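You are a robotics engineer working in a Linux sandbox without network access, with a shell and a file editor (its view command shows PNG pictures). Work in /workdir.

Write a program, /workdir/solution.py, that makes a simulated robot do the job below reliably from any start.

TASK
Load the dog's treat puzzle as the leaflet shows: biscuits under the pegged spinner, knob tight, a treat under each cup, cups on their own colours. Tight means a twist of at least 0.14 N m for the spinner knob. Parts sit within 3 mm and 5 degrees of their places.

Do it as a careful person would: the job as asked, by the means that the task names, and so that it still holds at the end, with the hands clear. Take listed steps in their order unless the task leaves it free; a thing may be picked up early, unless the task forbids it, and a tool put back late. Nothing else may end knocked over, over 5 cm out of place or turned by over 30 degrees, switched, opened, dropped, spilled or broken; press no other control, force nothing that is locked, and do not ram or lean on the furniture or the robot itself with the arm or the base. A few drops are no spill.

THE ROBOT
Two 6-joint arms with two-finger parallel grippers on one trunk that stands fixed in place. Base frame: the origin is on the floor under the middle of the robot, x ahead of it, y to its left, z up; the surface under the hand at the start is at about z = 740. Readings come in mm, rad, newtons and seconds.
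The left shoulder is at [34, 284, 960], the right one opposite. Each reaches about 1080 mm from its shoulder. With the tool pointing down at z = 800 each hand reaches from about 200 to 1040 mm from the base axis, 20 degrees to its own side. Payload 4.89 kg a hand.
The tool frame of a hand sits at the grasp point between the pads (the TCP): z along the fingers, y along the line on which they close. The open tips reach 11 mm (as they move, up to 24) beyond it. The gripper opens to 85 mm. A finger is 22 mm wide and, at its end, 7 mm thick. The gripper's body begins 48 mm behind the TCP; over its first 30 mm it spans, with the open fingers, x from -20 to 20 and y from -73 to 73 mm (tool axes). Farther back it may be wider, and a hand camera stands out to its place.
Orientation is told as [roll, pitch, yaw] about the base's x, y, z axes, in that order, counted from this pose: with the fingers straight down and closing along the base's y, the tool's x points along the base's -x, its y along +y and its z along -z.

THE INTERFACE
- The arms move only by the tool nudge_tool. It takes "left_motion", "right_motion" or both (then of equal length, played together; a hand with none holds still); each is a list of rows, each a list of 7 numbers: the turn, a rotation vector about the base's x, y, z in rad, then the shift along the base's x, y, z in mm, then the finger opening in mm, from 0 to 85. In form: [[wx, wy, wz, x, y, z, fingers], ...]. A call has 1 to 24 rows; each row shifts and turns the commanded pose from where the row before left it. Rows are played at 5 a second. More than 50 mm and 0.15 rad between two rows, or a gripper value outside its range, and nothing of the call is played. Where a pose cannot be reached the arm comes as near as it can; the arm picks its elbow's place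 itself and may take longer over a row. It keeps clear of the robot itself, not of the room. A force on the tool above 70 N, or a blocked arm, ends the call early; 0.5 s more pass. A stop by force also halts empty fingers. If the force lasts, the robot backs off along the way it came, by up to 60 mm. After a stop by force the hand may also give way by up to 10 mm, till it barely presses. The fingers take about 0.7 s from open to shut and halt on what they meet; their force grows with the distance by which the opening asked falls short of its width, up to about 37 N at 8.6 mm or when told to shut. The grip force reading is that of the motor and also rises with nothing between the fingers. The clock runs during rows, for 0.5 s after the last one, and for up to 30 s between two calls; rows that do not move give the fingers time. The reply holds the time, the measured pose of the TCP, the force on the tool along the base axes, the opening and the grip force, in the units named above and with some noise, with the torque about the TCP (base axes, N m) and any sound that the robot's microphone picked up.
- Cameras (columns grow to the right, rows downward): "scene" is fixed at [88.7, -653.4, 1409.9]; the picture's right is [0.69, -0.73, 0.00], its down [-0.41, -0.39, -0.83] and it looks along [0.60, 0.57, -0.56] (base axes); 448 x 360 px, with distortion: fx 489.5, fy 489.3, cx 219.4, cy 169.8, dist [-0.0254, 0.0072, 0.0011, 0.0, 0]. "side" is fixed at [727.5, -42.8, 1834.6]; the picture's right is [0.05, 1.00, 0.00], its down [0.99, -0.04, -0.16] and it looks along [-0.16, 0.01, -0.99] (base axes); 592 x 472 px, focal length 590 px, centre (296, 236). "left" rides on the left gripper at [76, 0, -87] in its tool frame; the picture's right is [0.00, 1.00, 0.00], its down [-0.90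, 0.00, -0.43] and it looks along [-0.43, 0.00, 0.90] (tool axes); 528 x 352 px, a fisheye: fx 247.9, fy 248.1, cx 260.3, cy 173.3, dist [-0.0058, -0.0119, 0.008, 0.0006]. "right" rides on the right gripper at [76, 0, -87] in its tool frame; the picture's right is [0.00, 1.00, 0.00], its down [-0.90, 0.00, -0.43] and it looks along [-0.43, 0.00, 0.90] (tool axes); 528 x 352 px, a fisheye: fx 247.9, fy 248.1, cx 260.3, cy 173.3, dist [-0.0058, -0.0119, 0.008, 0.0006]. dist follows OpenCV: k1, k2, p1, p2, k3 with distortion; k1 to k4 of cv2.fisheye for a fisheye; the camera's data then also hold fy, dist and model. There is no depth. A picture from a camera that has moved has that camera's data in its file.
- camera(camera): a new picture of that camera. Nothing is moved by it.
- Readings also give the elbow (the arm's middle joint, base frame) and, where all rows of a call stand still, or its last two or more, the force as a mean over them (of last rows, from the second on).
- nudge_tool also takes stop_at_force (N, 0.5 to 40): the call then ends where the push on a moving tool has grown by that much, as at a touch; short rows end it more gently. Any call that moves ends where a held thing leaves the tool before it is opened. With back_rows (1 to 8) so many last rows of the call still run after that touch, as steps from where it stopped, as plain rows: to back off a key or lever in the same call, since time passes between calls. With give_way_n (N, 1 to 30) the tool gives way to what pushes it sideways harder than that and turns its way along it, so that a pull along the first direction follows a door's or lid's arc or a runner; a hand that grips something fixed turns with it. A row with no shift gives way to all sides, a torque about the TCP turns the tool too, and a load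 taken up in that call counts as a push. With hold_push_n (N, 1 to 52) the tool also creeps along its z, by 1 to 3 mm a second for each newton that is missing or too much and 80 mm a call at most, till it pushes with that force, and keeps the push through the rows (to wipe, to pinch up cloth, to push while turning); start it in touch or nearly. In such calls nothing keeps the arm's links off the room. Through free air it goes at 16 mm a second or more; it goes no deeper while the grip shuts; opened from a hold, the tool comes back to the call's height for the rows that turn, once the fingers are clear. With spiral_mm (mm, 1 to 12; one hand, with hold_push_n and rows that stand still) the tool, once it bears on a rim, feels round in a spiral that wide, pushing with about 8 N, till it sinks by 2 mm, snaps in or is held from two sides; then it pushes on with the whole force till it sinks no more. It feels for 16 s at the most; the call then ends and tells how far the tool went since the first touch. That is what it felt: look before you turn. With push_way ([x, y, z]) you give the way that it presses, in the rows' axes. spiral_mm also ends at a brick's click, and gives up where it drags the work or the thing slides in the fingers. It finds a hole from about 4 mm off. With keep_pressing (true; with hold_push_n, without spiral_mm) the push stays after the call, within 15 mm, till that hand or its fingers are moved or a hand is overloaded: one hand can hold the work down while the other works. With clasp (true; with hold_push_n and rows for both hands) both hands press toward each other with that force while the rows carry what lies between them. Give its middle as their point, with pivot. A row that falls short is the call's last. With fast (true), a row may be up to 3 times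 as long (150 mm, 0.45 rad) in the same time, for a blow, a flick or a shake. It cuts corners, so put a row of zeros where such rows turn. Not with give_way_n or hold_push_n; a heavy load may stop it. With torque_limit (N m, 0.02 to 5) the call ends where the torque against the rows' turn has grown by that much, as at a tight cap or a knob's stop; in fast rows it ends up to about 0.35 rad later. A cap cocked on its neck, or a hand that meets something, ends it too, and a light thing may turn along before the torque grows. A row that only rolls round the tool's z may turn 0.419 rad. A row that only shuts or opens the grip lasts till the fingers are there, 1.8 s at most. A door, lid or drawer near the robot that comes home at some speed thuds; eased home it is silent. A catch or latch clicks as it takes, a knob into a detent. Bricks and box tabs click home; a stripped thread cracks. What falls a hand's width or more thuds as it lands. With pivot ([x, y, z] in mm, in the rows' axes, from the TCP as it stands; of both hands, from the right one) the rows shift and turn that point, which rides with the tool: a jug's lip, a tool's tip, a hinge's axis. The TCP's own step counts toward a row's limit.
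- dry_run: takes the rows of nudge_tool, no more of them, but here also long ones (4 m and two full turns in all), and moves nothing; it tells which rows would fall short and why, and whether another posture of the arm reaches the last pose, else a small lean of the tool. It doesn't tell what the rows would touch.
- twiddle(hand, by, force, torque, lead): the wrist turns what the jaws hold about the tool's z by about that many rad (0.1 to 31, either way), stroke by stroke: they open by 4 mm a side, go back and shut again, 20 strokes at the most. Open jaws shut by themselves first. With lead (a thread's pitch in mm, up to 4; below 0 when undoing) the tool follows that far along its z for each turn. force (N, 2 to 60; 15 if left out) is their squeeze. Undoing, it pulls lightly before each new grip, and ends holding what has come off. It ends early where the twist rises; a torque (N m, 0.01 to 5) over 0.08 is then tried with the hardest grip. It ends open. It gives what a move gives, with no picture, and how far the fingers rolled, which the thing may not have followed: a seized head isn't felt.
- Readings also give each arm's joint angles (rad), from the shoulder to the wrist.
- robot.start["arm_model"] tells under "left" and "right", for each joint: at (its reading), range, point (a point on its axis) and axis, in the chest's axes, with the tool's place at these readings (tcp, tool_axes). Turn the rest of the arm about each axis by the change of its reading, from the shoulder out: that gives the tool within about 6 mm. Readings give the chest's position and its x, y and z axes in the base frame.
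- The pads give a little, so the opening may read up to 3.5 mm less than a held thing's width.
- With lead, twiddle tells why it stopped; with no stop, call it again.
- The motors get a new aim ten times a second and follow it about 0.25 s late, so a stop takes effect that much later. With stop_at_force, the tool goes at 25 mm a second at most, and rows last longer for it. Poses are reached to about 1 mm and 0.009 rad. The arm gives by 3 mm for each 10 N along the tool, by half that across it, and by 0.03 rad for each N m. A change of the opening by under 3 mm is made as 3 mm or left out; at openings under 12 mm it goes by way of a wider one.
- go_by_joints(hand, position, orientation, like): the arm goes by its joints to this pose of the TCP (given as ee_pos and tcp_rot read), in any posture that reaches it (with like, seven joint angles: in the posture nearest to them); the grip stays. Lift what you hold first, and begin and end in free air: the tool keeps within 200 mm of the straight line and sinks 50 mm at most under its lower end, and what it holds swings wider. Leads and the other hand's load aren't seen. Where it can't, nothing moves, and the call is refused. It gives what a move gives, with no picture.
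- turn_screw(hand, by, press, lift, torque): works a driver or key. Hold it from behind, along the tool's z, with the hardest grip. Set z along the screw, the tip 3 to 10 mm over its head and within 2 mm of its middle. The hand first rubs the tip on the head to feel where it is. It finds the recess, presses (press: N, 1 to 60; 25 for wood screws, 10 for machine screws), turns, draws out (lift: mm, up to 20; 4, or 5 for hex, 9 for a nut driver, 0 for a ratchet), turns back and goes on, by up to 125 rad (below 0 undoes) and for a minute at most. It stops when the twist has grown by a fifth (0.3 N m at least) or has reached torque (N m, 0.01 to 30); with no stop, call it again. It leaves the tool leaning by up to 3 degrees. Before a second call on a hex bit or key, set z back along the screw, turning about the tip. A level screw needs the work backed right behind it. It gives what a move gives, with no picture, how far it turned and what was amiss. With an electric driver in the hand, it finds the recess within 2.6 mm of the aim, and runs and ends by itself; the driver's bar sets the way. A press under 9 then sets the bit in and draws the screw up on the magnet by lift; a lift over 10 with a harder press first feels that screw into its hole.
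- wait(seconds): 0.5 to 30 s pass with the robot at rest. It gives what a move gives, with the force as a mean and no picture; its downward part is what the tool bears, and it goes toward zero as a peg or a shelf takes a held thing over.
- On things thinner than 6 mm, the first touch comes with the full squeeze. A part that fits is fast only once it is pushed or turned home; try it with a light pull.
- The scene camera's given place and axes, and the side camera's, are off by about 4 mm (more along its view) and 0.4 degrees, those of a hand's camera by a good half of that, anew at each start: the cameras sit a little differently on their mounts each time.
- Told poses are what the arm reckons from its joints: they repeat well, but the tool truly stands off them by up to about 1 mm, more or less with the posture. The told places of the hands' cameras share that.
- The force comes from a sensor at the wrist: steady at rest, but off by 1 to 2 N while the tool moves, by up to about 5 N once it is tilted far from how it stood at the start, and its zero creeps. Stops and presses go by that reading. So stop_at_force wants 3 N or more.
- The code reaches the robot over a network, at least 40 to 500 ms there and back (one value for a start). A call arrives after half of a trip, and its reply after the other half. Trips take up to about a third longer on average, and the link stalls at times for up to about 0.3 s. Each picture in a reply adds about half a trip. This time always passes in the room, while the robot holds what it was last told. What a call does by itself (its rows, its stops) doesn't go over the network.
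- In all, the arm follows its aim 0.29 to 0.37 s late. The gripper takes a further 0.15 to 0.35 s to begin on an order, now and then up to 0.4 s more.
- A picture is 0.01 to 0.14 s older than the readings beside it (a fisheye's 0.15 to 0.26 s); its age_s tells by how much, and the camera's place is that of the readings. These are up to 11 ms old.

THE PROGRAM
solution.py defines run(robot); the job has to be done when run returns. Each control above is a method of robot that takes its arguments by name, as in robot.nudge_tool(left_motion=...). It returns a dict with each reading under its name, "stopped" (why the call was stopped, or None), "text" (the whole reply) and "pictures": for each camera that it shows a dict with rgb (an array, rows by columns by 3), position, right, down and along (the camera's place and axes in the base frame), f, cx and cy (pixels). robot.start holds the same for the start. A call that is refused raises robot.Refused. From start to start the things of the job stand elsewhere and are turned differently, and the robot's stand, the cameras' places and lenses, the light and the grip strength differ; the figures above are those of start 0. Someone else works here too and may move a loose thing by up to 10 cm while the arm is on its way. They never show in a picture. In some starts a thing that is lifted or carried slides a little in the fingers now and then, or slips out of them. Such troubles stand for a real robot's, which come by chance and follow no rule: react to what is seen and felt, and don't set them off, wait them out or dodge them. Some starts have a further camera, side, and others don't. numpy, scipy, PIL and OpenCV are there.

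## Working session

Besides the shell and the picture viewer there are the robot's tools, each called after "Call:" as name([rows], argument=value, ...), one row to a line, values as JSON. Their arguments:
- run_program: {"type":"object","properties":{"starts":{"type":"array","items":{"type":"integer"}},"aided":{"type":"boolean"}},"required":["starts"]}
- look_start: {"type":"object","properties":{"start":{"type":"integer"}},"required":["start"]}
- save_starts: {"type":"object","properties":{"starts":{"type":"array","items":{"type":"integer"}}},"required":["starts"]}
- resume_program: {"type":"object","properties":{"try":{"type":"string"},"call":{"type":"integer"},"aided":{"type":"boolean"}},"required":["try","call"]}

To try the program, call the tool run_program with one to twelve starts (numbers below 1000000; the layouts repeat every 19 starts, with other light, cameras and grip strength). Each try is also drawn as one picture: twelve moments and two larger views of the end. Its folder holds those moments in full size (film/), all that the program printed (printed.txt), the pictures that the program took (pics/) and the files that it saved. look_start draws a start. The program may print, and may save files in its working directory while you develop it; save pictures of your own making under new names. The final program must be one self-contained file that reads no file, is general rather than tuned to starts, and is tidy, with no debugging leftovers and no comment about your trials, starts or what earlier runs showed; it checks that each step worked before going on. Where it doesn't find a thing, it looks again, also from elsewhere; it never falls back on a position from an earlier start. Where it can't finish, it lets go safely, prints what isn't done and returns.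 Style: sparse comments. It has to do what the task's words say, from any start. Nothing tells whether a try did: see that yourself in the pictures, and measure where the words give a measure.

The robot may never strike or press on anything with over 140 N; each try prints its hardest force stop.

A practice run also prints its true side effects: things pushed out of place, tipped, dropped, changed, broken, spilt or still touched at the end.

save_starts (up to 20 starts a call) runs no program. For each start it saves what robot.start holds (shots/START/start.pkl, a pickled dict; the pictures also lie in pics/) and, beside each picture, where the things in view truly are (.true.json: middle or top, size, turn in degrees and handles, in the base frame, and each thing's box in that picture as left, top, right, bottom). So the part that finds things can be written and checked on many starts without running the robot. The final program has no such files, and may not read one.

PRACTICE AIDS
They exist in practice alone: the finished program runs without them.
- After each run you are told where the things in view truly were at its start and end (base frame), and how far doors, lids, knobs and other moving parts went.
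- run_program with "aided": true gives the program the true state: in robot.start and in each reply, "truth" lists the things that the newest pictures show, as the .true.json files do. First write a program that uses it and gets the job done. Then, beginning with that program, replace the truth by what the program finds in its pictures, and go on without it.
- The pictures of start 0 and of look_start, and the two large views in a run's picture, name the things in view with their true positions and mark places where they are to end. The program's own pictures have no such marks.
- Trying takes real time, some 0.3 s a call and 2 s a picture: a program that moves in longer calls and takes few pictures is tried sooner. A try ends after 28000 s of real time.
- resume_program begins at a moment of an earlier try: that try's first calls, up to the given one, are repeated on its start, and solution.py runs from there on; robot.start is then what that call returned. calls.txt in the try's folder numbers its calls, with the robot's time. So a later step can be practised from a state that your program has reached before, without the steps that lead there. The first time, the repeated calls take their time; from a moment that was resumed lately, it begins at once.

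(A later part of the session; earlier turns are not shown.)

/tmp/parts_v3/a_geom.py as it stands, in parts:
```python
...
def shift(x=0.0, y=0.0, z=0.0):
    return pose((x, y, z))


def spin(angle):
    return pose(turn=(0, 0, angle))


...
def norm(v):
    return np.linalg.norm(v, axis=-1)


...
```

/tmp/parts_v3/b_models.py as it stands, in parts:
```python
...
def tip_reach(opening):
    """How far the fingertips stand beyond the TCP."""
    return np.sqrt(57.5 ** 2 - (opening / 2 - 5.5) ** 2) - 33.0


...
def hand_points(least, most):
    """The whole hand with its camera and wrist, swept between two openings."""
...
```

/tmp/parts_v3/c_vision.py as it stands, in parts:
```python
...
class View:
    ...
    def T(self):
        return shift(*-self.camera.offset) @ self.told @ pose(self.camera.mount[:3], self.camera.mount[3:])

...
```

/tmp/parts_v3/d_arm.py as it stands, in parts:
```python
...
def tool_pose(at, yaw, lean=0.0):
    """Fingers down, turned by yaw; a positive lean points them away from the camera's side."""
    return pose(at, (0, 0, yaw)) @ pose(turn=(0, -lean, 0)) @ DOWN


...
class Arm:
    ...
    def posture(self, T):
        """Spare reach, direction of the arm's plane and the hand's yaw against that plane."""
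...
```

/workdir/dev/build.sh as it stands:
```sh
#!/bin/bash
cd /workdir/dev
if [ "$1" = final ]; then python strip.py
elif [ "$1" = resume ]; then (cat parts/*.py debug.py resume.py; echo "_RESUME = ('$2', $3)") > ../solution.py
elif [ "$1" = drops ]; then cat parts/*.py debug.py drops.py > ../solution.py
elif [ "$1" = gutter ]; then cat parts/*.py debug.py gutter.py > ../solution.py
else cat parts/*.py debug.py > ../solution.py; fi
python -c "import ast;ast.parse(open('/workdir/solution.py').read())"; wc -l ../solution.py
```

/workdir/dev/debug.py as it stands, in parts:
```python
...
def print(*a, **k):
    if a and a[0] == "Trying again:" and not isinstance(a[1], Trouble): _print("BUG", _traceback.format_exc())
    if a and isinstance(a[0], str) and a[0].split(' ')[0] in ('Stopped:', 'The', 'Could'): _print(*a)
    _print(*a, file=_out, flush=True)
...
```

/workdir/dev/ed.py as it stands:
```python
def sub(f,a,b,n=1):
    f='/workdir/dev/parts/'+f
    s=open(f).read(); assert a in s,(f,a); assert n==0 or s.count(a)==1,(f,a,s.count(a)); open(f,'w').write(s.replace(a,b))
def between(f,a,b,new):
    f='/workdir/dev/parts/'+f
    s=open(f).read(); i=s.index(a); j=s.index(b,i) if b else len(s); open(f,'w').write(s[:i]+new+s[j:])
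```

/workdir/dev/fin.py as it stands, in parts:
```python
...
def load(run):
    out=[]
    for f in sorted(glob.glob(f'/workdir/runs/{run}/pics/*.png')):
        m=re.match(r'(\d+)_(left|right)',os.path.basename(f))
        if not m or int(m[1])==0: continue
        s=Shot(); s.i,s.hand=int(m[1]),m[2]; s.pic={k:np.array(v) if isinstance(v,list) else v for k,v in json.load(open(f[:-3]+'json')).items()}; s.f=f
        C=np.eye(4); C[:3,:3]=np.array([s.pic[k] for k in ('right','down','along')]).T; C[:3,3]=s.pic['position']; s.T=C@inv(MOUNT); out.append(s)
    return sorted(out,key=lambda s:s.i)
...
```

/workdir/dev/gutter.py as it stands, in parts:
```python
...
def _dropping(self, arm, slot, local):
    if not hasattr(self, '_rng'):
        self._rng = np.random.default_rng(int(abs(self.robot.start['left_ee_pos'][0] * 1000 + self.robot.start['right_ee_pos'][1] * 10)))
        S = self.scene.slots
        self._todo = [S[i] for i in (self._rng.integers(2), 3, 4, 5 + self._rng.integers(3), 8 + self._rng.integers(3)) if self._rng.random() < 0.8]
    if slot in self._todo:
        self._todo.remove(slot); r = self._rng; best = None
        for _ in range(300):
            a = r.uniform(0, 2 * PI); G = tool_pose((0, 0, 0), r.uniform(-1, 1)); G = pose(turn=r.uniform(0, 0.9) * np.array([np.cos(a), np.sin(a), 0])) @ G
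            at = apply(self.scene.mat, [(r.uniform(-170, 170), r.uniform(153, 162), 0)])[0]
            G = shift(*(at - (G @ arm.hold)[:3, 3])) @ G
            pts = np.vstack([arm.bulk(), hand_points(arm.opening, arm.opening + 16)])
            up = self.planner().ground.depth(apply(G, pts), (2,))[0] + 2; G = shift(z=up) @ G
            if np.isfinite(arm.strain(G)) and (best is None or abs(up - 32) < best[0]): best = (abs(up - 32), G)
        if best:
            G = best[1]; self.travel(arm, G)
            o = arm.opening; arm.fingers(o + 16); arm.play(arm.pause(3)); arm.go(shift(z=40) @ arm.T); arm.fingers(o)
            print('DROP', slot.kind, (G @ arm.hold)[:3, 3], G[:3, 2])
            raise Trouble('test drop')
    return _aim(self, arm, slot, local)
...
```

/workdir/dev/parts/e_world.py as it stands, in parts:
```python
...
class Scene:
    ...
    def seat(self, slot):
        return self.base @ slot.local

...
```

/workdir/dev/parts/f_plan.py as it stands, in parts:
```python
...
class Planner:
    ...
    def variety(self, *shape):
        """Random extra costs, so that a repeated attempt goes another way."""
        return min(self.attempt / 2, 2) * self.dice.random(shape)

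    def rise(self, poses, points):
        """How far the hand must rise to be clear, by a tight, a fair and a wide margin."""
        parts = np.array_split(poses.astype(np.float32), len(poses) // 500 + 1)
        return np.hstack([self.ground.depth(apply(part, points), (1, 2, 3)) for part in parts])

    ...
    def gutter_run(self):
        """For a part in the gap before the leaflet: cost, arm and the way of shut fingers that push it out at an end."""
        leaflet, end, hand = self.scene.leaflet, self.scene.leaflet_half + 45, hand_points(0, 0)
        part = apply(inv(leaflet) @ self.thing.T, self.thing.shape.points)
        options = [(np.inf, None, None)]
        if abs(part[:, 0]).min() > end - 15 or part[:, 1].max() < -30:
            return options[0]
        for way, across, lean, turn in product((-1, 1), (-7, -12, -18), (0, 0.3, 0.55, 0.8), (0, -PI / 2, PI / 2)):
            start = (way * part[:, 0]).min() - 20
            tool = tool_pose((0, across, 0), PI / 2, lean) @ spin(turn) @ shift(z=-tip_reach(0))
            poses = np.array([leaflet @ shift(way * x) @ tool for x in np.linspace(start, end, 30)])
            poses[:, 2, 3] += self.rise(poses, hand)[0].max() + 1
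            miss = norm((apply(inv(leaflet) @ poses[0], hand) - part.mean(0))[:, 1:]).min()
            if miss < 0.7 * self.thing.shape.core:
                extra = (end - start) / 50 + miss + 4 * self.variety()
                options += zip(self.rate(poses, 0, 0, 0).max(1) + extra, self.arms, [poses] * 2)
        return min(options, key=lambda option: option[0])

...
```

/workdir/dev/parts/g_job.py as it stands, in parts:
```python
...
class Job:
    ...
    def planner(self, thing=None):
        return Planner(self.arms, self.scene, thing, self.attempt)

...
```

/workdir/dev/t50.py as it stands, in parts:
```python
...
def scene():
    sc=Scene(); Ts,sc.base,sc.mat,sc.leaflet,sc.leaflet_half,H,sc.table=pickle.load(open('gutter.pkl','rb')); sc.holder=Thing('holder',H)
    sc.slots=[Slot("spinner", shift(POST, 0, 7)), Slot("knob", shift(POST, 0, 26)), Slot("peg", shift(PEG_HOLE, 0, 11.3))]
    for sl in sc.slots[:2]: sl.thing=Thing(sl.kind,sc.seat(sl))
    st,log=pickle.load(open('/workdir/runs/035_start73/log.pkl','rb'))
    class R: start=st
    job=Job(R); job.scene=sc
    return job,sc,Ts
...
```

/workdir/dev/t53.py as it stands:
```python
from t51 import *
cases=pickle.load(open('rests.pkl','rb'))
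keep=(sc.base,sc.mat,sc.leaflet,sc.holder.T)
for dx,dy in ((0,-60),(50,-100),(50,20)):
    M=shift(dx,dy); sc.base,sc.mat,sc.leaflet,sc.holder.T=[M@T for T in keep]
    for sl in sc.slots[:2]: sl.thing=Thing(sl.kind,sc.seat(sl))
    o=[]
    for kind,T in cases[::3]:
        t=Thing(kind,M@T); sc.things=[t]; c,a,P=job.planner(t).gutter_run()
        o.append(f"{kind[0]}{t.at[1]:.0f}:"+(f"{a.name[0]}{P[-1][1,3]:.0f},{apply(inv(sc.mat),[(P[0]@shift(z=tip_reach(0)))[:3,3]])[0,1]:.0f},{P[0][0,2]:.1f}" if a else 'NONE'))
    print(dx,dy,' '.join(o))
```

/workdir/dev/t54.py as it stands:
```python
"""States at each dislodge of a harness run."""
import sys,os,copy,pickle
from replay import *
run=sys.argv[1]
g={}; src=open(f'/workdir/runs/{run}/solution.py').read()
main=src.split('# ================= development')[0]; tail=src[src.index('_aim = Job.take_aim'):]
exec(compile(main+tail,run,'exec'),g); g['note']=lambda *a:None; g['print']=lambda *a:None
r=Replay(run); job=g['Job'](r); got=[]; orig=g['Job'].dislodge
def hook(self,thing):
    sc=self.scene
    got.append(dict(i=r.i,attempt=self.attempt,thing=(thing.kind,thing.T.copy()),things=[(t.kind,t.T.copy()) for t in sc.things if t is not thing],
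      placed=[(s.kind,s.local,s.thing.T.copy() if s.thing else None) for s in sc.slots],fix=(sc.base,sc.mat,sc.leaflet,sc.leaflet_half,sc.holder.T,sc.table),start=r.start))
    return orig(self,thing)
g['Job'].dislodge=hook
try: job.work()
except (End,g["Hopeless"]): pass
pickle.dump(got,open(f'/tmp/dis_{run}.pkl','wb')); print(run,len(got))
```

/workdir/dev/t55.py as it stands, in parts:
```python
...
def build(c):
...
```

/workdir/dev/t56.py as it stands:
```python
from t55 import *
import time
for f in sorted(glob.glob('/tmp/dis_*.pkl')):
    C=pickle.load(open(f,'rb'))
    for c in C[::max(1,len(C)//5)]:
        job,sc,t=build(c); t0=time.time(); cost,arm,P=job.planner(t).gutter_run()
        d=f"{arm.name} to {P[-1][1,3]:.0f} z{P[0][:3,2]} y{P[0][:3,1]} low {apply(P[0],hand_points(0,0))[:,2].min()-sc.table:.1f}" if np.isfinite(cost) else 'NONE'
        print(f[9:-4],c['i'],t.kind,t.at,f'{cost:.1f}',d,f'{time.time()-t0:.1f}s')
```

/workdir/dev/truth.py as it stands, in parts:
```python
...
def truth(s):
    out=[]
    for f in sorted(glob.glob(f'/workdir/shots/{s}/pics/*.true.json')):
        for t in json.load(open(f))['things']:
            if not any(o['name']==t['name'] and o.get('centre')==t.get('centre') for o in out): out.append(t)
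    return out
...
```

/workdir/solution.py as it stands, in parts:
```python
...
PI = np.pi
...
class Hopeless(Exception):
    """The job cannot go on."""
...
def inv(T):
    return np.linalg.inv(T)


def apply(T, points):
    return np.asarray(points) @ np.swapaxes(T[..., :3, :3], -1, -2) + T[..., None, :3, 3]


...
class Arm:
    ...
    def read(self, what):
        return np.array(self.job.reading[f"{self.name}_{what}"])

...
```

```bash
cd /workdir/dev && rm -f /tmp/dis_039_start93.pkl && cat > /tmp/e.py <<'EOF'
from ed import *
sub('f_plan.py','''        for way, across, lean, turn in product((-1, 1), (-7, -12, -18), (0, 0.3, 0.55, 0.8), (0, -PI / 2, PI / 2)):''',
'''        for way, share, across, lean, turn in product((-1, 1), (1, 0.5), (-7, -12, -18), (0, 0.3, 0.55, 0.8), (0, -PI / 2, PI / 2)):''')
sub('f_plan.py',"for x in np.linspace(start, end, 30)])\n            poses[:, 2, 3]","for x in start + np.linspace(0, share, 30) * (end - start)])\n            poses[:, 2, 3]")
sub('f_plan.py',"extra = (end - start) / 50 + miss + 4 * self.variety()","extra = (end - start) / 50 + 15 * (1 - share) + miss + 4 * self.variety()")
sub('f_plan.py',"the way of shut fingers that push it out at an end.","the way of shut fingers that push it toward an end.")
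EOF
PYTHONPATH=. python /tmp/e.py
python - <<'EOF'
s=open('gutter.py').read()
s=s.replace("self._todo = [S[i] for i in (self._rng.integers(2), 3, 4, 5 + self._rng.integers(3), 8 + self._rng.integers(3)) if self._rng.random() < 0.8]","self._todo = [S[0], S[1], S[3]]")
s=s.replace("at = apply(self.scene.mat, [(r.uniform(-170, 170), r.uniform(153, 162), 0)])[0]",
"L = apply(inv(self.scene.mat), [t.at for t in self.scene.things]); L = L[abs(L[:, 0]) < 200]\n            at = apply(self.scene.mat, [((L[L[:, 1].argmax(), 0] if len(L) else 0) + r.choice([-1, 1]) * r.uniform(25, 45), r.uniform(153, 160), 0)])[0]")
s=s.replace("    if slot in self._todo:","    if slot.kind == 'peg': raise Hopeless('test over')\n    if slot in self._todo:")
open('gutter2.py','w').write(s)
EOF
sed -i 's|^else cat parts|elif [ "$1" = gutter2 ]; then cat parts/*.py debug.py gutter2.py > ../solution.py\nelse cat parts|' build.sh; ./build.sh gutter2
sed -i 's|^    return orig(self,thing)|    if len(got)>=int(os.environ.get("N",99)): raise End()\n    return orig(self,thing)|' t54.py
N=17 timeout 560 python t54.py 040_start98; python t56.py | grep -E "040|039_start100 (67|125)"
```

```text
1728 ../solution.py
040_start98 17
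039_start100 67 biscuit [939.9  -6.9 747.9] inf NONE 0.4s
039_start100 125 biscuit [935.2 -22.2 747.9] inf NONE 0.4s
040_start98 202 peg [984.1  90.7 747.4] 9.6 left to 219 z[ 0.5  0.  -0.9] y[0.9 0.  0.5] low 9.1 0.4s
040_start98 233 peg [997.1 230.7 747.6] inf NONE 0.0s
040_start98 268 peg [1019.6  255.   747.8] inf NONE 0.0s
040_start98 295 peg [1017.9  253.4  747.4] inf NONE 0.0s
040_start98 330 peg [1029.1  253.6  746.2] inf NONE 0.0s
040_start98 434 treat [989.1   2.1 748. ] inf NONE 0.4s
```

```bash
cd /workdir/dev && cat > t57.py <<'EOF'
from t55 import *
c=pickle.load(open('/tmp/dis_040_start98.pkl','rb'))[15]
job,sc,t=build(c); P=job.planner(t); print(t.at,t.T[2,2],sc.table,[(o.kind,o.at) for o in sc.things], t.shape.core)
leaflet,end,hand=sc.leaflet,sc.leaflet_half+45,hand_points(0,0)
part=apply(inv(leaflet)@t.T,t.shape.points); print(part.mean(0))
for way,share,across,lean,turn in product((-1,1),(0.5,),(-7,-12),(0.55,0.8),(0,-PI/2,PI/2)):
    start=(way*part[:,0]).min()-20
    tool=tool_pose((0,across,0),PI/2,lean)@spin(turn)@shift(z=-tip_reach(0))
    poses=np.array([leaflet@shift(way*x)@tool for x in start+np.linspace(0,share,30)*(end-start)])
    up=P.rise(poses,hand)[0].max()+1; poses[:,2,3]+=up
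    miss=norm((apply(inv(leaflet)@poses[0],hand)-part.mean(0))[:,1:]).min()
    print(way,across,lean,round(turn,1),f'up {up:.1f} miss {miss:.1f}',[f'{a.posture(poses)[0].min():.0f}/{abs(a.posture(poses)[2]).max():.1f}' for a in job.arms])
EOF
python t57.py
```

```text
[989.1   2.1 748. ] 1.0000000000000002 739.4617078864655 [('blue', array([ 928.9, -326.7,  765.2])), ('orange', array([ 717. , -362.9,  764.5])), ('red', array([ 701.6, -102.1,  765.5])), ('treat', array([ 687.5, -294.1,  756. ])), ('treat', array([720.8,  -9.7, 755.7])), ('treat', array([989.1,   2.1, 748. ]))] 8.5
[-42.7 -10.8   8.5]
-1 -7 0.55 0 up 42.1 miss 28.4 ['0/0.4', '-30/0.4']
-1 -7 0.55 -1.6 up 7.2 miss 2.6 ['-0/2.0', '-30/1.3']
-1 -7 0.55 1.6 up 7.2 miss 2.6 ['-0/1.3', '-30/2.0']
-1 -7 0.8 0 up 77.5 miss 61.3 ['30/0.4', '0/0.4']
-1 -7 0.8 -1.6 up 25.5 miss 12.1 ['27/2.0', '-3/1.3']
-1 -7 0.8 1.6 up 25.5 miss 12.1 ['27/1.3', '-3/2.0']
-1 -12 0.55 0 up 42.1 miss 29.8 ['5/0.4', '-25/0.4']
-1 -12 0.55 -1.6 up 10.7 miss 2.5 ['4/2.0', '-26/1.3']
-1 -12 0.55 1.6 up 10.7 miss 2.5 ['4/1.3', '-26/2.0']
-1 -12 0.8 0 up 77.5 miss 61.8 ['35/0.4', '4/0.4']
-1 -12 0.8 -1.6 up 27.5 miss 15.3 ['31/2.0', '1/1.3']
-1 -12 0.8 1.6 up 27.5 miss 15.3 ['31/1.3', '1/2.0']
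1 -7 0.55 0 up 42.1 miss 28.4 ['-58/0.5', '2/0.3']
1 -7 0.55 -1.6 up 7.2 miss 2.6 ['-59/2.1', '1/1.4']
1 -7 0.55 1.6 up 7.2 miss 2.6 ['-59/1.2', '1/1.9']
1 -7 0.8 0 up 77.5 miss 61.3 ['-30/0.5', '33/0.4']
1 -7 0.8 -1.6 up 27.7 miss 14.2 ['-33/2.1', '30/1.4']
1 -7 0.8 1.6 up 27.7 miss 14.2 ['-33/1.2', '30/1.9']
1 -12 0.55 0 up 42.1 miss 29.8 ['-54/0.5', '7/0.3']
1 -12 0.55 -1.6 up 10.7 miss 2.5 ['-55/2.1', '6/1.4']
1 -12 0.55 1.6 up 10.7 miss 2.5 ['-55/1.2', '6/1.9']
1 -12 0.8 0 up 77.5 miss 61.8 ['-26/0.5', '37/0.4']
1 -12 0.8 -1.6 up 29.7 miss 17.3 ['-29/2.1', '34/1.4']
1 -12 0.8 1.6 up 29.7 miss 17.3 ['-29/1.2', '34/1.9']
```

```bash
cd /workdir/dev && cat > /tmp/e.py <<'EOF'
from ed import *
sub('f_plan.py','''        for way, share, across, lean, turn in product((-1, 1), (1, 0.5), (-7, -12, -18), (0, 0.3, 0.55, 0.8), (0, -PI / 2, PI / 2)):''',
'''        for way, across, lean, turn in product((-1, 1), (-7, -12, -18), (0, 0.3, 0.5, 0.62, 0.74), (0, -PI / 2, PI / 2)):''')
sub('f_plan.py',"for x in start + np.linspace(0, share, 30) * (end - start)])","for x in np.linspace(start, end, 30)])")
sub('f_plan.py',"extra = (end - start) / 50 + 15 * (1 - share) + miss","extra = (end - start) / 50 + miss")
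sub('f_plan.py',"the way of shut fingers that push it toward an end.","the way of shut fingers that push it out at an end.")
EOF
PYTHONPATH=. python /tmp/e.py; ./build.sh gutter2; python t56.py | grep -E "treat|knob|039_start98"; python t53.py | grep -o "[a-z]-*[0-9]*:NONE" | tr '\n' ' '
```

```text
1728 ../solution.py
039_start94 273 knob [988.6  68.1 754.9] 7.5 left to 219 z[ 0.5 -0.  -0.9] y[0. 1. 0.] low 9.1 0.3s
039_start94 353 knob [988.9  63.4 754.9] 7.8 left to 219 z[ 0.5 -0.  -0.9] y[-0.9  0.  -0.5] low 9.1 0.4s
039_start94 445 knob [993.3  60.8 755.6] 8.8 left to 219 z[ 0.5 -0.  -0.9] y[ 0.9 -0.   0.5] low 1.0 0.4s
039_start94 529 knob [990.4  28.2 751.8] 10.6 left to 219 z[ 0.7 -0.  -0.7] y[ 0.7 -0.   0.7] low 14.7 0.3s
039_start94 617 knob [991.3  31.4 751.6] 10.4 left to 219 z[ 0.6 -0.  -0.8] y[ 0.8 -0.   0.6] low 4.5 0.3s
039_start98 151 knob [989.2  77.4 757. ] inf NONE 0.3s
039_start98 258 peg [993.   79.9 748.4] 9.2 left to 219 z[ 0.5  0.  -0.9] y[-0.9 -0.  -0.5] low 3.7 0.3s
039_start98 274 peg [993.3  79.9 747.6] 12.0 left to 219 z[ 0.5  0.  -0.9] y[0.9 0.  0.5] low 3.7 0.3s
039_start98 294 peg [993.4  80.3 748.1] 10.6 left to 219 z[ 0.5  0.  -0.9] y[0.9 0.  0.5] low 3.7 0.3s
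039_start98 310 peg [993.9  80.6 748. ] 9.6 left to 219 z[ 0.5  0.  -0.9] y[0.9 0.  0.5] low 3.7 0.3s
040_start98 434 treat [989.1   2.1 748. ] 11.6 left to 219 z[ 0.6  0.  -0.8] y[0.8 0.  0.6] low 7.6 0.3s
```

Call:
run_program(starts=[100,93,99,94,97,110], aided=true)

```text
start 100: the program ran to its end; ended at 1406 s after 595 calls; force stops 0; side effects: none; picture: runs/041_start100/film.png
truly, at the start (base frame, mm): treat puzzle base middle [790.0, 47.0, 775.0], turned -90.0 degrees; bone biscuit middle [633.0, 206.0, 755.0], turned -136.0 degrees; bone biscuit middle [704.0, 403.0, 756.0], turned 11.0 degrees; bone spinner middle [738.0, 283.0, 755.0], turned -102.0 degrees; lock peg middle [917.0, -99.0, 772.0], turned 0.0 degrees; round treat middle [915.0, -58.0, 756.0], turned -34.0 degrees; red paw cup middle [797.0, -310.0, 766.0], turned 60.0 degrees; round treat middle [621.0, 118.0, 750.0], turned -89.0 degrees; orange paw cup middle [778.0, -157.0, 766.0], turned 96.0 degrees; round treat middle [875.0, -296.0, 756.0], turned 49.0 degrees; blue paw cup middle [652.0, -273.0, 766.0], turned 32.0 degrees; spinner knob middle [916.0, 19.0, 759.0], turned 155.0 degrees; grey feeding mat middle [780.0, 47.0, 754.0], turned -90.0 degrees
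truly, at the end (base frame, mm): treat puzzle base middle [790.0, 47.0, 775.0], turned -90.0 degrees; bone biscuit middle [790.0, 30.0, 766.0], turned 2.0 degrees; bone biscuit middle [791.0, 143.0, 766.0], turned 180.0 degrees; bone spinner middle [790.0, 88.0, 783.0], turned 90.0 degrees; lock peg middle [670.0, -158.0, 773.0], turned -27.0 degrees; round treat middle [914.0, -58.0, 756.0], turned -34.0 degrees; red paw cup middle [797.0, -310.0, 766.0], turned 60.0 degrees; round treat middle [621.0, 118.0, 750.0], turned -89.0 degrees; orange paw cup middle [778.0, -157.0, 766.0], turned 96.0 degrees; round treat middle [875.0, -296.0, 756.0], turned 49.0 degrees; blue paw cup middle [652.0, -273.0, 766.0], turned 32.0 degrees; spinner knob middle [790.0, 87.0, 802.0], turned -72.0 degrees
Stopped: test over. Not done: peg, treat, treat, treat, blue, orange, red.
calls 595 pics 207

start 93: the program ran to its end; ended at 928 s after 407 calls; force stops 0; side effects: none; picture: runs/041_start93/film.png
truly, at the start (base frame, mm): treat puzzle base middle [790.0, 110.0, 775.0], turned -90.0 degrees; bone biscuit middle [650.0, 388.0, 756.0], turned 65.0 degrees; bone biscuit middle [712.0, 489.0, 756.0], turned -134.0 degrees; bone spinner middle [828.0, 476.0, 755.0], turned -132.0 degrees; lock peg middle [921.0, 152.0, 772.0], turned 99.0 degrees; round treat middle [919.0, -138.0, 756.0], turned 53.0 degrees; red paw cup middle [761.0, -277.0, 765.0], turned -166.0 degrees; round treat middle [828.0, -122.0, 756.0], turned 171.0 degrees; orange paw cup middle [649.0, 41.0, 766.0], turned 136.0 degrees; round treat middle [727.0, -214.0, 756.0], turned 149.0 degrees; blue paw cup middle [627.0, -124.0, 764.0], turned -17.0 degrees; spinner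 knob middle [837.0, 342.0, 759.0], turned 70.0 degrees; grey feeding mat middle [780.0, 110.0, 754.0], turned -90.0 degrees
truly, at the end (base frame, mm): treat puzzle base middle [790.0, 110.0, 775.0], turned -90.0 degrees; bone biscuit middle [788.0, 206.0, 766.0], turned -1.0 degrees; bone biscuit middle [789.0, 94.0, 768.0], turned 179.0 degrees; bone spinner middle [789.0, 150.0, 784.0], turned 90.0 degrees; lock peg middle [692.0, 337.0, 773.0], turned 57.0 degrees; round treat middle [919.0, -138.0, 756.0], turned 53.0 degrees; red paw cup middle [761.0, -277.0, 765.0], turned -166.0 degrees; round treat middle [828.0, -122.0, 756.0], turned 171.0 degrees; orange paw cup middle [649.0, 41.0, 766.0], turned 136.0 degrees; round treat middle [727.0, -214.0, 756.0], turned 149.0 degrees; blue paw cup middle [627.0, -124.0, 764.0], turned -17.0 degrees; spinner knob middle [790.0, 150.0, 802.0], turned -13.0 degrees
Stopped: test over. Not done: peg, treat, treat, treat, blue, orange, red.
calls 407 pics 111

start 99: the program ran to its end; ended at 653 s after 267 calls; force stops 0; side effects: none; picture: runs/041_start99/film.png
truly, at the start (base frame, mm): treat puzzle base middle [790.0, 10.0, 775.0], turned -90.0 degrees; bone biscuit middle [923.0, -17.0, 756.0], turned -65.0 degrees; bone biscuit middle [667.0, 299.0, 756.0], turned -61.0 degrees; bone spinner middle [858.0, 265.0, 755.0], turned 2.0 degrees; lock peg middle [764.0, -266.0, 772.0], turned 137.0 degrees; round treat middle [671.0, -281.0, 756.0], turned 63.0 degrees; red paw cup middle [622.0, -370.0, 762.0], turned -134.0 degrees; round treat middle [623.0, -123.0, 750.0], turned -88.0 degrees; orange paw cup middle [614.0, -224.0, 762.0], turned 40.0 degrees; round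 treat middle [914.0, -285.0, 756.0], turned -34.0 degrees; blue paw cup middle [714.0, -175.0, 766.0], turned 78.0 degrees; spinner knob middle [669.0, 224.0, 759.0], turned -138.0 degrees
truly, at the end (base frame, mm): treat puzzle base middle [790.0, 10.0, 775.0], turned -90.0 degrees; bone biscuit middle [788.0, -6.0, 766.0], turned -1.0 degrees; bone biscuit middle [788.0, 106.0, 766.0], turned 180.0 degrees; bone spinner middle [790.0, 50.0, 783.0], turned -90.0 degrees; lock peg middle [790.0, -265.0, 772.0], turned 132.0 degrees; round treat middle [671.0, -281.0, 756.0], turned 63.0 degrees; red paw cup middle [622.0, -370.0, 762.0], turned -134.0 degrees; round treat middle [623.0, -123.0, 750.0], turned -88.0 degrees; orange paw cup middle [614.0, -224.0, 762.0], turned 40.0 degrees; round treat middle [914.0, -285.0, 756.0], turned -34.0 degrees; blue paw cup middle [714.0, -175.0, 766.0], turned 78.0 degrees; spinner knob middle [790.0, 50.0, 802.0], turned -13.0 degrees
Stopped: test over. Not done: peg, treat, treat, treat, blue, orange, red.
calls 267 pics 73

start 94: the program ran to its end; ended at 796 s after 287 calls; force stops 0; side effects: none; picture: runs/041_start94/film.png
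truly, at the start (base frame, mm): treat puzzle base middle [840.0, -40.0, 775.0], turned -90.0 degrees; bone biscuit middle [973.0, -64.0, 756.0], turned 103.0 degrees; bone biscuit middle [756.0, 282.0, 756.0], turned 66.0 degrees; bone spinner middle [890.0, 285.0, 755.0], turned -120.0 degrees; lock peg middle [792.0, -414.0, 772.0], turned 124.0 degrees; round treat middle [675.0, -304.0, 748.0], turned 105.0 degrees; red paw cup middle [844.0, -397.0, 766.0], turned -100.0 degrees; round treat middle [674.0, -169.0, 751.0], turned -53.0 degrees; orange paw cup middle [689.0, -110.0, 766.0], turned -90.0 degrees; round treat middle [956.0, -282.0, 756.0], turned -147.0 degrees; blue paw cup middle [788.0, -295.0, 766.0], turned 171.0 degrees; spinner knob middle [809.0, 139.0, 759.0], turned 14.0 degrees
truly, at the end (base frame, mm): treat puzzle base middle [840.0, -40.0, 775.0], turned -90.0 degrees; bone biscuit middle [840.0, 54.0, 766.0], turned -2.0 degrees; bone biscuit middle [841.0, -56.0, 766.0], turned 1.0 degrees; bone spinner middle [840.0, 0.0, 783.0], turned 90.0 degrees; lock peg middle [878.0, -315.0, 773.0], turned 131.0 degrees; round treat middle [675.0, -304.0, 748.0], turned 105.0 degrees; red paw cup middle [844.0, -397.0, 766.0], turned -100.0 degrees; round treat middle [674.0, -169.0, 751.0], turned -53.0 degrees; orange paw cup middle [689.0, -110.0, 766.0], turned -90.0 degrees; round treat middle [956.0, -282.0, 756.0], turned -147.0 degrees; blue paw cup middle [788.0, -295.0, 766.0], turned 171.0 degrees; spinner knob middle [840.0, 0.0, 802.0], turned 172.0 degrees
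Stopped: test over. Not done: peg, treat, treat, treat, blue, orange, red.
calls 287 pics 78

start 97: the program ran to its end; ended at 784 s after 326 calls; force stops 0; side effects: none; picture: runs/041_start97/film.png
truly, at the start (base frame, mm): treat puzzle base middle [698.0, 93.0, 775.0], turned 90.0 degrees; bone biscuit middle [821.0, 324.0, 756.0], turned -133.0 degrees; bone biscuit middle [580.0, 283.0, 756.0], turned 115.0 degrees; bone spinner middle [728.0, 333.0, 755.0], turned -91.0 degrees; lock peg middle [798.0, -224.0, 772.0], turned 74.0 degrees; round treat middle [820.0, 118.0, 756.0], turned 29.0 degrees; red paw cup middle [720.0, -180.0, 766.0], turned -160.0 degrees; round treat middle [531.0, -230.0, 756.0], turned 171.0 degrees; orange paw cup middle [701.0, -93.0, 766.0], turned 97.0 degrees; round treat middle [648.0, -116.0, 756.0], turned -55.0 degrees; blue paw cup middle [755.0, -302.0, 766.0], turned -142.0 degrees; spinner knob middle [567.0, 80.0, 759.0], turned -153.0 degrees; grey feeding mat middle [679.0, 71.0, 754.0], turned -91.0 degrees
truly, at the end (base frame, mm): treat puzzle base middle [698.0, 93.0, 775.0], turned 89.0 degrees; bone biscuit middle [698.0, 109.0, 766.0], turned 179.0 degrees; bone biscuit middle [698.0, -2.0, 766.0], turned -3.0 degrees; bone spinner middle [697.0, 54.0, 783.0], turned 90.0 degrees; lock peg middle [567.0, -132.0, 773.0], turned 86.0 degrees; round treat middle [819.0, 120.0, 756.0], turned 28.0 degrees; red paw cup middle [720.0, -180.0, 766.0], turned -160.0 degrees; round treat middle [531.0, -230.0, 756.0], turned 171.0 degrees; orange paw cup middle [701.0, -93.0, 766.0], turned 97.0 degrees; round treat middle [648.0, -116.0, 756.0], turned -55.0 degrees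; blue paw cup middle [755.0, -302.0, 766.0], turned -142.0 degrees; spinner knob middle [697.0, 53.0, 802.0], turned 168.0 degrees
Stopped: test over. Not done: peg, treat, treat, treat, blue, orange, red.
calls 326 pics 94

start 110: the program ran to its end; ended at 692 s after 270 calls; force stops 0; side effects: none; picture: runs/041_start110/film.png
truly, at the start (base frame, mm): treat puzzle base middle [840.0, 10.0, 775.0], turned -90.0 degrees; bone biscuit middle [750.0, 377.0, 756.0], turned -71.0 degrees; bone biscuit middle [966.0, 111.0, 756.0], turned 59.0 degrees; bone spinner middle [877.0, 361.0, 755.0], turned 122.0 degrees; lock peg middle [761.0, -175.0, 772.0], turned -62.0 degrees; round treat middle [668.0, 18.0, 750.0], turned 96.0 degrees; red paw cup middle [872.0, -337.0, 766.0], turned -18.0 degrees; round treat middle [704.0, -139.0, 756.0], turned 157.0 degrees; orange paw cup middle [698.0, -187.0, 766.0], turned -89.0 degrees; round treat middle [772.0, -358.0, 756.0], turned -166.0 degrees; blue paw cup middle [672.0, -329.0, 763.0], turned -161.0 degrees; spinner knob middle [837.0, 193.0, 759.0], turned 60.0 degrees; grey feeding mat middle [830.0, 10.0, 754.0], turned -90.0 degrees
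truly, at the end (base frame, mm): treat puzzle base middle [840.0, 10.0, 775.0], turned -90.0 degrees; bone biscuit middle [839.0, -4.0, 766.0], turned 0.0 degrees; bone biscuit middle [840.0, 107.0, 766.0], turned 0.0 degrees; bone spinner middle [840.0, 49.0, 783.0], turned 90.0 degrees; lock peg middle [936.0, -265.0, 772.0], turned -65.0 degrees; round treat middle [668.0, 18.0, 750.0], turned 96.0 degrees; red paw cup middle [872.0, -337.0, 766.0], turned -18.0 degrees; round treat middle [704.0, -139.0, 756.0], turned 157.0 degrees; orange paw cup middle [698.0, -187.0, 766.0], turned -89.0 degrees; round treat middle [772.0, -358.0, 756.0], turned -166.0 degrees; blue paw cup middle [672.0, -329.0, 763.0], turned -161.0 degrees; spinner knob middle [840.0, 50.0, 802.0], turned 102.0 degrees
Stopped: test over. Not done: peg, treat, treat, treat, blue, orange, red.
calls 270 pics 82
```

```bash
cd /workdir && for s in 100 93 99 94 97 110; do echo "== $s"; grep -E "DROP|dislodge|aside|pushed|Trying|BUG" runs/041_start$s/notes.txt | cut -c1-100 | grep -v "test drop" | awk '{k=$1 $2 $3; sub(/\[.*/,"",k); if(k!=p) print; else n++; p=k} END{print "(+" n+0 " repeats)"}' ; done
```

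```text
== 100
DROP biscuit [933.96 -58.42 781.95] [ 0.35 -0.58 -0.74]
dislodge biscuit [940.11 -88.38 747.96] inf
Trying again: no way to get at the biscuit
dislodge biscuit [940.26 -88.4  747.96] inf
Trying again: no way to get at the biscuit
dislodge biscuit [939.71 -88.38 747.96] inf
aside peg [915.7  -98.21 773.43] [ 670.5  -158.09  772.45]
dislodge biscuit [939.98 -88.21 747.96] 6.93
pushed [935.9  -45.16 773.31] [ 936.28 -199.89  773.31] [ 936.  -201.1  772.8] [ 0.   0.2 -0.2]
DROP biscuit [932.64 -23.71 779.9 ] [ 0.05  0.46 -0.89]
dislodge biscuit [936.56 -19.07 747.96] inf
aside knob [914.27  18.61 760.  ] [852.17 280.71 758.94]
dislodge biscuit [935.9  -18.96 747.96] 16.1
pushed [931.28  23.75 779.39] [ 931.82 -199.9   779.4 ] [931.2 -90.6 780.9] [-1.6 -1.7  3.1]
DROP knob [931.66 -95.03 780.37] [ 0.47 -0.25 -0.85]
(+1 repeats)
== 93
DROP biscuit [939.44 107.94 778.94] [ 0.51 -0.14 -0.85]
dislodge biscuit [937.7  120.01 749.52] inf
aside peg [922.92 152.06 771.48] [751.35 338.88 772.03]
DROP biscuit [933.93  77.64 778.75] [ 0.51  0.5  -0.7 ]
DROP knob [939.73  74.9  779.04] [ 0.22 -0.66 -0.72]
(+5 repeats)
== 99
DROP biscuit [ 936.74 -200.36  779.65] [ 0.12  0.72 -0.69]
DROP knob [ 935.51 -132.47  779.63] [ 0.6  -0.25 -0.76]
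(+1 repeats)
== 94
DROP biscuit [985.1   95.45 778.35] [ 0.56  0.33 -0.76]
DROP knob [989.04 -73.33 780.45] [ 0.43 -0.53 -0.73]
dislodge knob [ 991.44 -102.57  755.53] 8.97
pushed [978.08 -70.8  775.78] [ 977.75 -301.06  775.76] [ 978.1 -116.9  776.5] [ 0.4 -0.5  1.6]
dislodge knob [ 989.26 -155.31  754.41] 8.17
pushed [ 978.01 -120.27  775.78] [ 977.75 -301.06  775.76] [ 978.2 -301.5  775. ] [ 0.8 -0.1  1. ]
(+1 repeats)
== 97
DROP biscuit [837.03  91.56 779.73] [-0.12 -0.16 -0.98]
dislodge biscuit [843.24  90.47 747.67] inf
DROP biscuit [837.34  84.33 779.66] [ 0.19  0.34 -0.92]
dislodge biscuit [834.24  91.08 748.44] inf
DROP knob [837.04 152.55 779.87] [ 0.29  0.36 -0.89]
(+3 repeats)
== 110
DROP biscuit [986.19  78.51 780.57] [ 0.39  0.09 -0.92]
dislodge biscuit [ 992.17 -129.64  752.47] inf
Trying again: no way to get at the biscuit
dislodge biscuit [ 996.61 -113.89  748.26] inf
aside knob [1004.7  -157.86  764.39] None
Trying again: no way to get at the biscuit
(+3 repeats)
```

```bash
cd /workdir && grep -nE "biscuit \[7[89][0-9], (9|10|8)[0-9]|seated|^off|drag touch|ease|^move|spinner \[7[89]" runs/041_start93/notes.txt | cut -c1-170 | sed -n 1,70p
```

```text
49:move biscuit left 6.88 direct 45.7 True [ 0.    0.   23.32] [ 0.  0. -1.]
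63:seated biscuit 0.0 [0. 0. 0.] [-0. -0. -0.]
69:drag touch -2.98 [ 0.  -0.2  0.1]
74:drag touch -4.1 [ 0.5 -1.2  0.4]
79:drag touch 0.34 [ 1.2 -0.4  0.7]
84:drag touch -3.54 [ 0.1 -0.1  0.7]
89:drag touch -2.54 [-0.1 -0.5  0.9]
93:seated biscuit 0.0 [-0.  0.  0.] [ 0. -0.  0.]
97:seated biscuit 0.0 [-0.  0.  0.] [-0. -0. -0.]
115:move biscuit left 19.58 relay 45.7 False [ -0.  -18.    6.8] [ 0.    0.84 -0.54]
128:move biscuit left 11.33 relay 45.7 False [ -0.   -15.65  15.2 ] [ 0.    0.72 -0.7 ]
140:move biscuit left 7.5 direct 45.7 True [ 0.    0.   23.32] [ 0.  0. -1.]
150:ease biscuit [ 0.28 -0.05  0.01] [ 0.1 -0.2  0.4] 1.9
154:seated biscuit 0.94 [-1.5   0.09 -0.24] [ 0.08 -0.03 -1.23]
155:off biscuit [-1.54  0.08] -1.24 0.0
160:move biscuit left 7.01 direct 45.7 True [ 0.    0.   23.32] [ 0.  0. -1.]
174:seated biscuit 0.0 [ 0. -0.  0.] [-0.  0. -0.]
179:move biscuit left 9.38 direct 45.7 False [ 0.    7.78 25.14] [-0.   -0.3  -0.96]
199:ease biscuit [ 0.23 -0.62  0.71] [-0.1 -0.6 -0.4] 3.2
200:  [pic 75 call 259 left] biscuit [790, 91, 768] y-176 t90
203:seated biscuit 0.71 [-0.39 -3.24  1.87] [0.06 0.49 5.58]
204:off biscuit [-0.15 -3.03] 4.33 0.0
205:drag touch 1.07 [ 0.2 -0.3 -0.1]
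206:  [pic 77 call 268 left] biscuit [790, 95, 768] y-172 t90
209:seated biscuit 0.65 [-0.07  0.48  1.45] [0.12 0.51 7.99]
210:off biscuit [0.01 0.95] 7.73 0.0
211:drag touch 1.08 [-0.8 -0.5  0.7]
212:  [pic 79 call 277 left] biscuit [787, 95, 768] y179 t90
215:seated biscuit 0.64 [-2.92  1.13  1.21] [ 0.08  0.5  -0.03]
216:off biscuit [-2.81  1.65] -0.34 0.0
217:drag touch 1.89 [-0.1 -0.1  0.4]
218:  [pic 81 call 286 left] biscuit [787, 94, 768] y-179 t90
221:seated biscuit 0.66 [-2.91  0.08  1.46] [0.13 0.26 1.2 ]
222:off biscuit [-2.79  0.7 ] 1.04 0.0
223:drag touch 1.78 [ 0.  -0.3  0.4]
224:  [pic 83 call 295 left] biscuit [790, 94, 768] y179 t90
227:seated biscuit 0.64 [-0.36 -0.16  1.65] [ 0.2   0.62 -0.55]
228:off biscuit [-0.29  0.53] -0.83 0.0
232:move spinner left 2.33 direct 36 True [ 0.    0.   18.12] [ 0.  0. -1.]
240:ease spinner [0.51 0.29 1.88] [-0.3 -0.7  0.1] 17.9
241:  [pic 89 call 317 left] spinner [791, 150, 784] y90 t1
244:seated spinner 0.92 [-0.55  0.34  1.58] [ 0.17 -1.01  0.19]
245:off spinner [-0.6   0.34] 0.19 0.0
249:move knob left 1.73 direct 29.8 True [ 0.    0.   18.73] [ 0.  0. -1.]
261:seated knob 0.08 [-3.64  3.2   0.25] [ 0.05  0.07 11.57]
262:seated spinner 0.91 [-0.31  0.03  1.63] [-0.41 -1.    0.19]
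267:move knob left 10.43 relay 29.8 False [-5.41  0.   22.9 ] [ 0.43  0.   -0.9 ]
277:move knob left 1.92 direct 29.8 True [ 0.    0.   18.73] [ 0.  0. -1.]
285:ease knob [-0.11 -0.02 -0.11] [-1.   0.5  4.2] 21.2
291:  [pic 105 call 385 left] biscuit [788, 206, 766] y-1 t0; biscuit [789, 94, 768] y179 t90; spinner [789, 150, 784] y90 t1; knob [790, 150, 802] y-13 t0
294:seated knob 0.82 [ 0.13 -0.48 -0.05] [ 0.68  0.18 -7.87]
295:off knob [ 0.14 -0.5 ] -9.0 0.0
296:seated spinner 0.9 [-0.34 -0.75  1.7 ] [-0.32 -0.8  -0.4 ]
300:move peg left 1.73 direct 16 True [ 0.    0.   29.55] [ 0.  0. -1.]
```

```bash
cd /workdir && sed -n 166,204p runs/041_start93/notes.txt | cut -c1-170; echo; echo "biscuit seated scores with truth-flat biscuits in all runs:"; grep -h "^seated biscuit" runs/03[0-9]_*/notes.txt runs/04[0-9]_*/notes.txt 2>/dev/null | tr -d '[]' | awk '$3>0.45{printf "%.2f %.1f\n",$3,$6}' | sort -n | awk '{a[NR]=$0} END{print NR; for(i=1;i<=22;i++) printf "%s | ",a[i]; print ""; print a[int(NR/2)]}'; sed -n '/^def recognise/,$p' dev/parts/c_vision.py | head -90
```

```text
DROP biscuit [933.93  77.64 778.75] [ 0.51  0.5  -0.7 ]
Trying again: test drop
  [pic 63 call 216 left] biscuit [936, 84, 750] y-97 t90
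hold biscuit 0.0 [-0. -0. -0.] [ 0.  0. -0.] 0.0
wide biscuit 0.0 [-0. -0. -0.] [ 0.  0. -0.]
  [pic 64 call 220 left] 
  [pic 65 call 222 left] 
base 0.89 [-0.16 -0.05  0.16] -0.04
seated biscuit 0.0 [ 0. -0.  0.] [-0.  0. -0.]
  seen biscuit [935.9   85.4  749.87] 0.0 0.74
  [pic 66 call 224 left] 
  [pic 67 call 226 left] 
  seen biscuit [936.65  85.87 749.13] 1.0 0.69
move biscuit left 9.38 direct 45.7 False [ 0.    7.78 25.14] [-0.   -0.3  -0.96]
  [pic 68 call 228 left] 
pregrasp biscuit 0.69 [-0.4 -0.1  0. ] -1.16
grip biscuit 0.6 45.1 [ 0.41  0.01 -0.14] 0.0
  [pic 69 call 234 left] biscuit [936, 85, 750] y-97 t90
along biscuit 0.68 0.0 0.1
  [pic 70 call 236 left] 
pregrasp biscuit 0.68 [0.21 0.51 0.  ] 0.24
grip biscuit 0.9 45.1 [ 0.25  0.04 -0.4 ] 0.1
  [pic 71 call 242 left] biscuit [936, 85, 750] y-98 t90
along biscuit 0.65 0.0 0.1
  [pic 72 call 244 left] 
pregrasp biscuit 0.71 [0.1  0.57 0.  ] -0.1
grip biscuit 1.3 45.6 [ 0.09 -0.69  0.56] 3.4
  [pic 73 call 251 left] biscuit [936, 85, 771] y-98 t90
along biscuit 0.06 0.83 3.9
  [pic 74 call 253 left] biscuit [730, 49, 815] y180 t93
hold biscuit 0.77 [-0.17  0.45  0.36] [-0.02 -2.04  0.  ] 3.3
wide biscuit 0.87 [-0.63  0.53  1.07] [ -0.   -10.5   -0.19]
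base 0.9 [ 0.64  0.44 -0.14] 0.08
ease biscuit [ 0.23 -0.62  0.71] [-0.1 -0.6 -0.4] 3.2
  [pic 75 call 259 left] biscuit [790, 91, 768] y-176 t90
  [pic 76 call 261 left] 
base 0.89 [-0.29 -0.11 -0.25] -0.09
seated biscuit 0.71 [-0.39 -3.24  1.87] [0.06 0.49 5.58]
off biscuit [-0.15 -3.03] 4.33 0.0

biscuit seated scores with truth-flat biscuits in all runs:
98
0.64 1.2 | 0.64 1.6 | 0.65 1.4 | 0.66 1.5 | 0.71 1.9 | 0.81 1.4 | 0.83 1.0 | 0.86 1.2 | 0.87 -0.1 | 0.87 -0.1 | 0.88 0.3 | 0.89 0.2 | 0.89 0.3 | 0.89 0.3 | 0.91 0.2 | 0.91 0.4 | 0.92 0.1 | 0.92 0.3 | 0.92 1.4 | 0.93 0.4 | 0.93 0.7 | 0.93 0.8 | 
0.96 0.7
def recognise(kind, at, views, unrest):
    """Best pose of a part near a point, out of all the ways it can lie; unrest tells how far it sinks or floats."""
    shape = SHAPES[kind]

    def judged(T, score):
        doubt = 0.03 * np.clip(unrest(apply(T, shape.points)) - 2, 0, 5) + 0.04 * (abs(T[2, 2]) < 0.7)
        if kind in CUPS:
            T, paw = read_paw(T, views)
            doubt += 0.15 * (paw < 0.7) + 0.1 * (paw < 0.7 and T[2, 2] > 0.7)
        elif kind == "knob":
            doubt += 0.25 * (T[2, 2] > 0.7 and not blank(apply(T, KNOB_TOP), views))
        elif kind == "peg":
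            doubt += 0.06 * (T[2, 2] < -0.7)
        return T, score - doubt

    tried = []
    for rest in rests(kind):
        tried.append(judged(*fit(shape, shift(*at) @ rest, views, FREE, (10, 6, 3, 2))))
        if tried[-1][1] > 0.8 and kind != "treat":
            break
    tried.sort(key=lambda pair: -pair[1])
    return max((judged(*fit(shape, T, views)) for T, _ in tried[:3]), key=lambda pair: pair[1])
```

```bash
cd /workdir && cat > dev/t58.py <<'EOF'
"""Scores of food at the pick and in the seat, against the true tilt, over all logged runs with notes."""
import glob,re,numpy as np
pick={'biscuit':[],'treat':[]}; seat={'biscuit':[],'treat':[]}
num=lambda s:[float(x) for x in re.findall(r'-?\d+\.?\d*',s)]
for f in sorted(glob.glob('runs/0[234]*/notes.txt')):
    seen={'biscuit':[],'treat':[]}; truth={'biscuit':[],'treat':[]}; L=open(f).read().split('\n')
    for i,l in enumerate(L):
        for k in seen:
            for m in re.finditer(k+r' \[([^\]]*)\] y(-?\d+) t(\d+)',l) if l.startswith('  [pic') else (): truth[k].append((np.array(num(m[1])),int(m[3])))
            if l.startswith('  seen '+k): seen[k].append(num(l))
            if l.startswith('move '+k) and 'direct' in l and seen[k]:
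                pg=next((num(x)[0] for x in L[i:i+4] if x.startswith('pregrasp')),None)
                s=seen[k][-1]; near=[t for p,t in truth[k] if np.linalg.norm(p-s[:3])<6]
                pick[k].append((s[4],s[3],near[-1] if near else None,pg,f[5:-10]))
            if l.startswith('seated '+k) and num(l)[0]>0.45:
                seat[k].append((num(l)[0],num(l)[3],truth[k][-1][1] if truth[k] else None,f[5:-10]))
for k in pick:
    P=sorted(pick[k],key=lambda p:p[0]); s=np.array([p[0] for p in P]); print(k,'pick',len(P),np.percentile(s,[1,5,10,25,50]),'share<0.8',(s<0.8).mean().round(3))
    print('  wrong:',[p for p in P if p[2] is not None and abs(abs(np.cos(np.radians(p[2])))-abs(p[1]))>0.5])
    S=sorted(seat[k],key=lambda p:p[0]); print(k,'seat',len(S),np.percentile([p[0] for p in S],[1,5,10,50]),S[:10])
    print('  tipped:',[p for p in S if p[2] is not None and 30<p[2]<150][:14])
EOF
python dev/t58.py; sed -n '/^def rests/,/^def recognise/p' dev/parts/c_vision.py
```

```text
biscuit pick 153 [0.2552 0.6    0.68   0.78   0.84  ] share<0.8 0.288
  wrong: [(0.69, 1.0, 90, 0.69, '041_start93')]
biscuit seat 171 [0.647 0.87  0.91  0.96 ] [(0.64, 1.21, 90, '041_start93'), (0.64, 1.65, 90, '041_start93'), (0.65, 1.45, 90, '041_start93'), (0.66, 1.46, 90, '041_start93'), (0.71, 1.87, 90, '041_start93'), (0.81, 1.4, 0, '041_start99'), (0.83, 0.99, 0, '041_start97'), (0.86, 1.22, 0, '041_start97'), (0.87, -0.2, 0, '020_start27'), (0.87, -0.08, 0, '035_start2087')]
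  tipped: [(0.64, 1.21, 90, '041_start93'), (0.64, 1.65, 90, '041_start93'), (0.65, 1.45, 90, '041_start93'), (0.66, 1.46, 90, '041_start93'), (0.71, 1.87, 90, '041_start93')]
treat pick 170 [0.7069 0.75   0.798  0.8625 0.91  ] share<0.8 0.1
  wrong: [(0.72, 0.89, 90, 0.64, '022_start64'), (0.72, 0.9, 90, 0.63, '022_start64'), (0.95, 0.98, 90, 0.87, '040_start100')]
treat seat 165 [0.7664 0.8    0.814  0.89  ] [(0.76, -0.72, 0, '035_start2041'), (0.76, 0.62, 0, '035_start2072'), (0.77, -0.32, 0, '038_start101'), (0.78, -0.48, 0, '020_start27'), (0.78, -0.28, 180, '022_start67'), (0.78, 0.13, 0, '038_start101'), (0.78, 1.28, 180, '040_start94'), (0.79, -1.41, 180, '039_start97'), (0.8, -0.59, 0, '020_start49'), (0.8, -0.69, 0, '022_start63')]
  tipped: []
def rests(kind):
    """The ways in which a part can lie on a flat surface."""
    side = pose(turn=(PI / 2, 0, 0))
    if kind == "spinner":
        return [spin(k * PI / 5) for k in range(5)]
    if kind == "biscuit":
        return [spin(k * PI / 4) @ T for T in (np.eye(4), side) for k in range(4)]
    if kind == "treat":
        return [np.eye(4)] + [spin(k * PI / 4) @ side for k in range(4)]
    return [np.eye(4), OVER] + [spin(k * PI / 3) @ side for k in range(6)]


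def recognise(kind, at, views, unrest):
```

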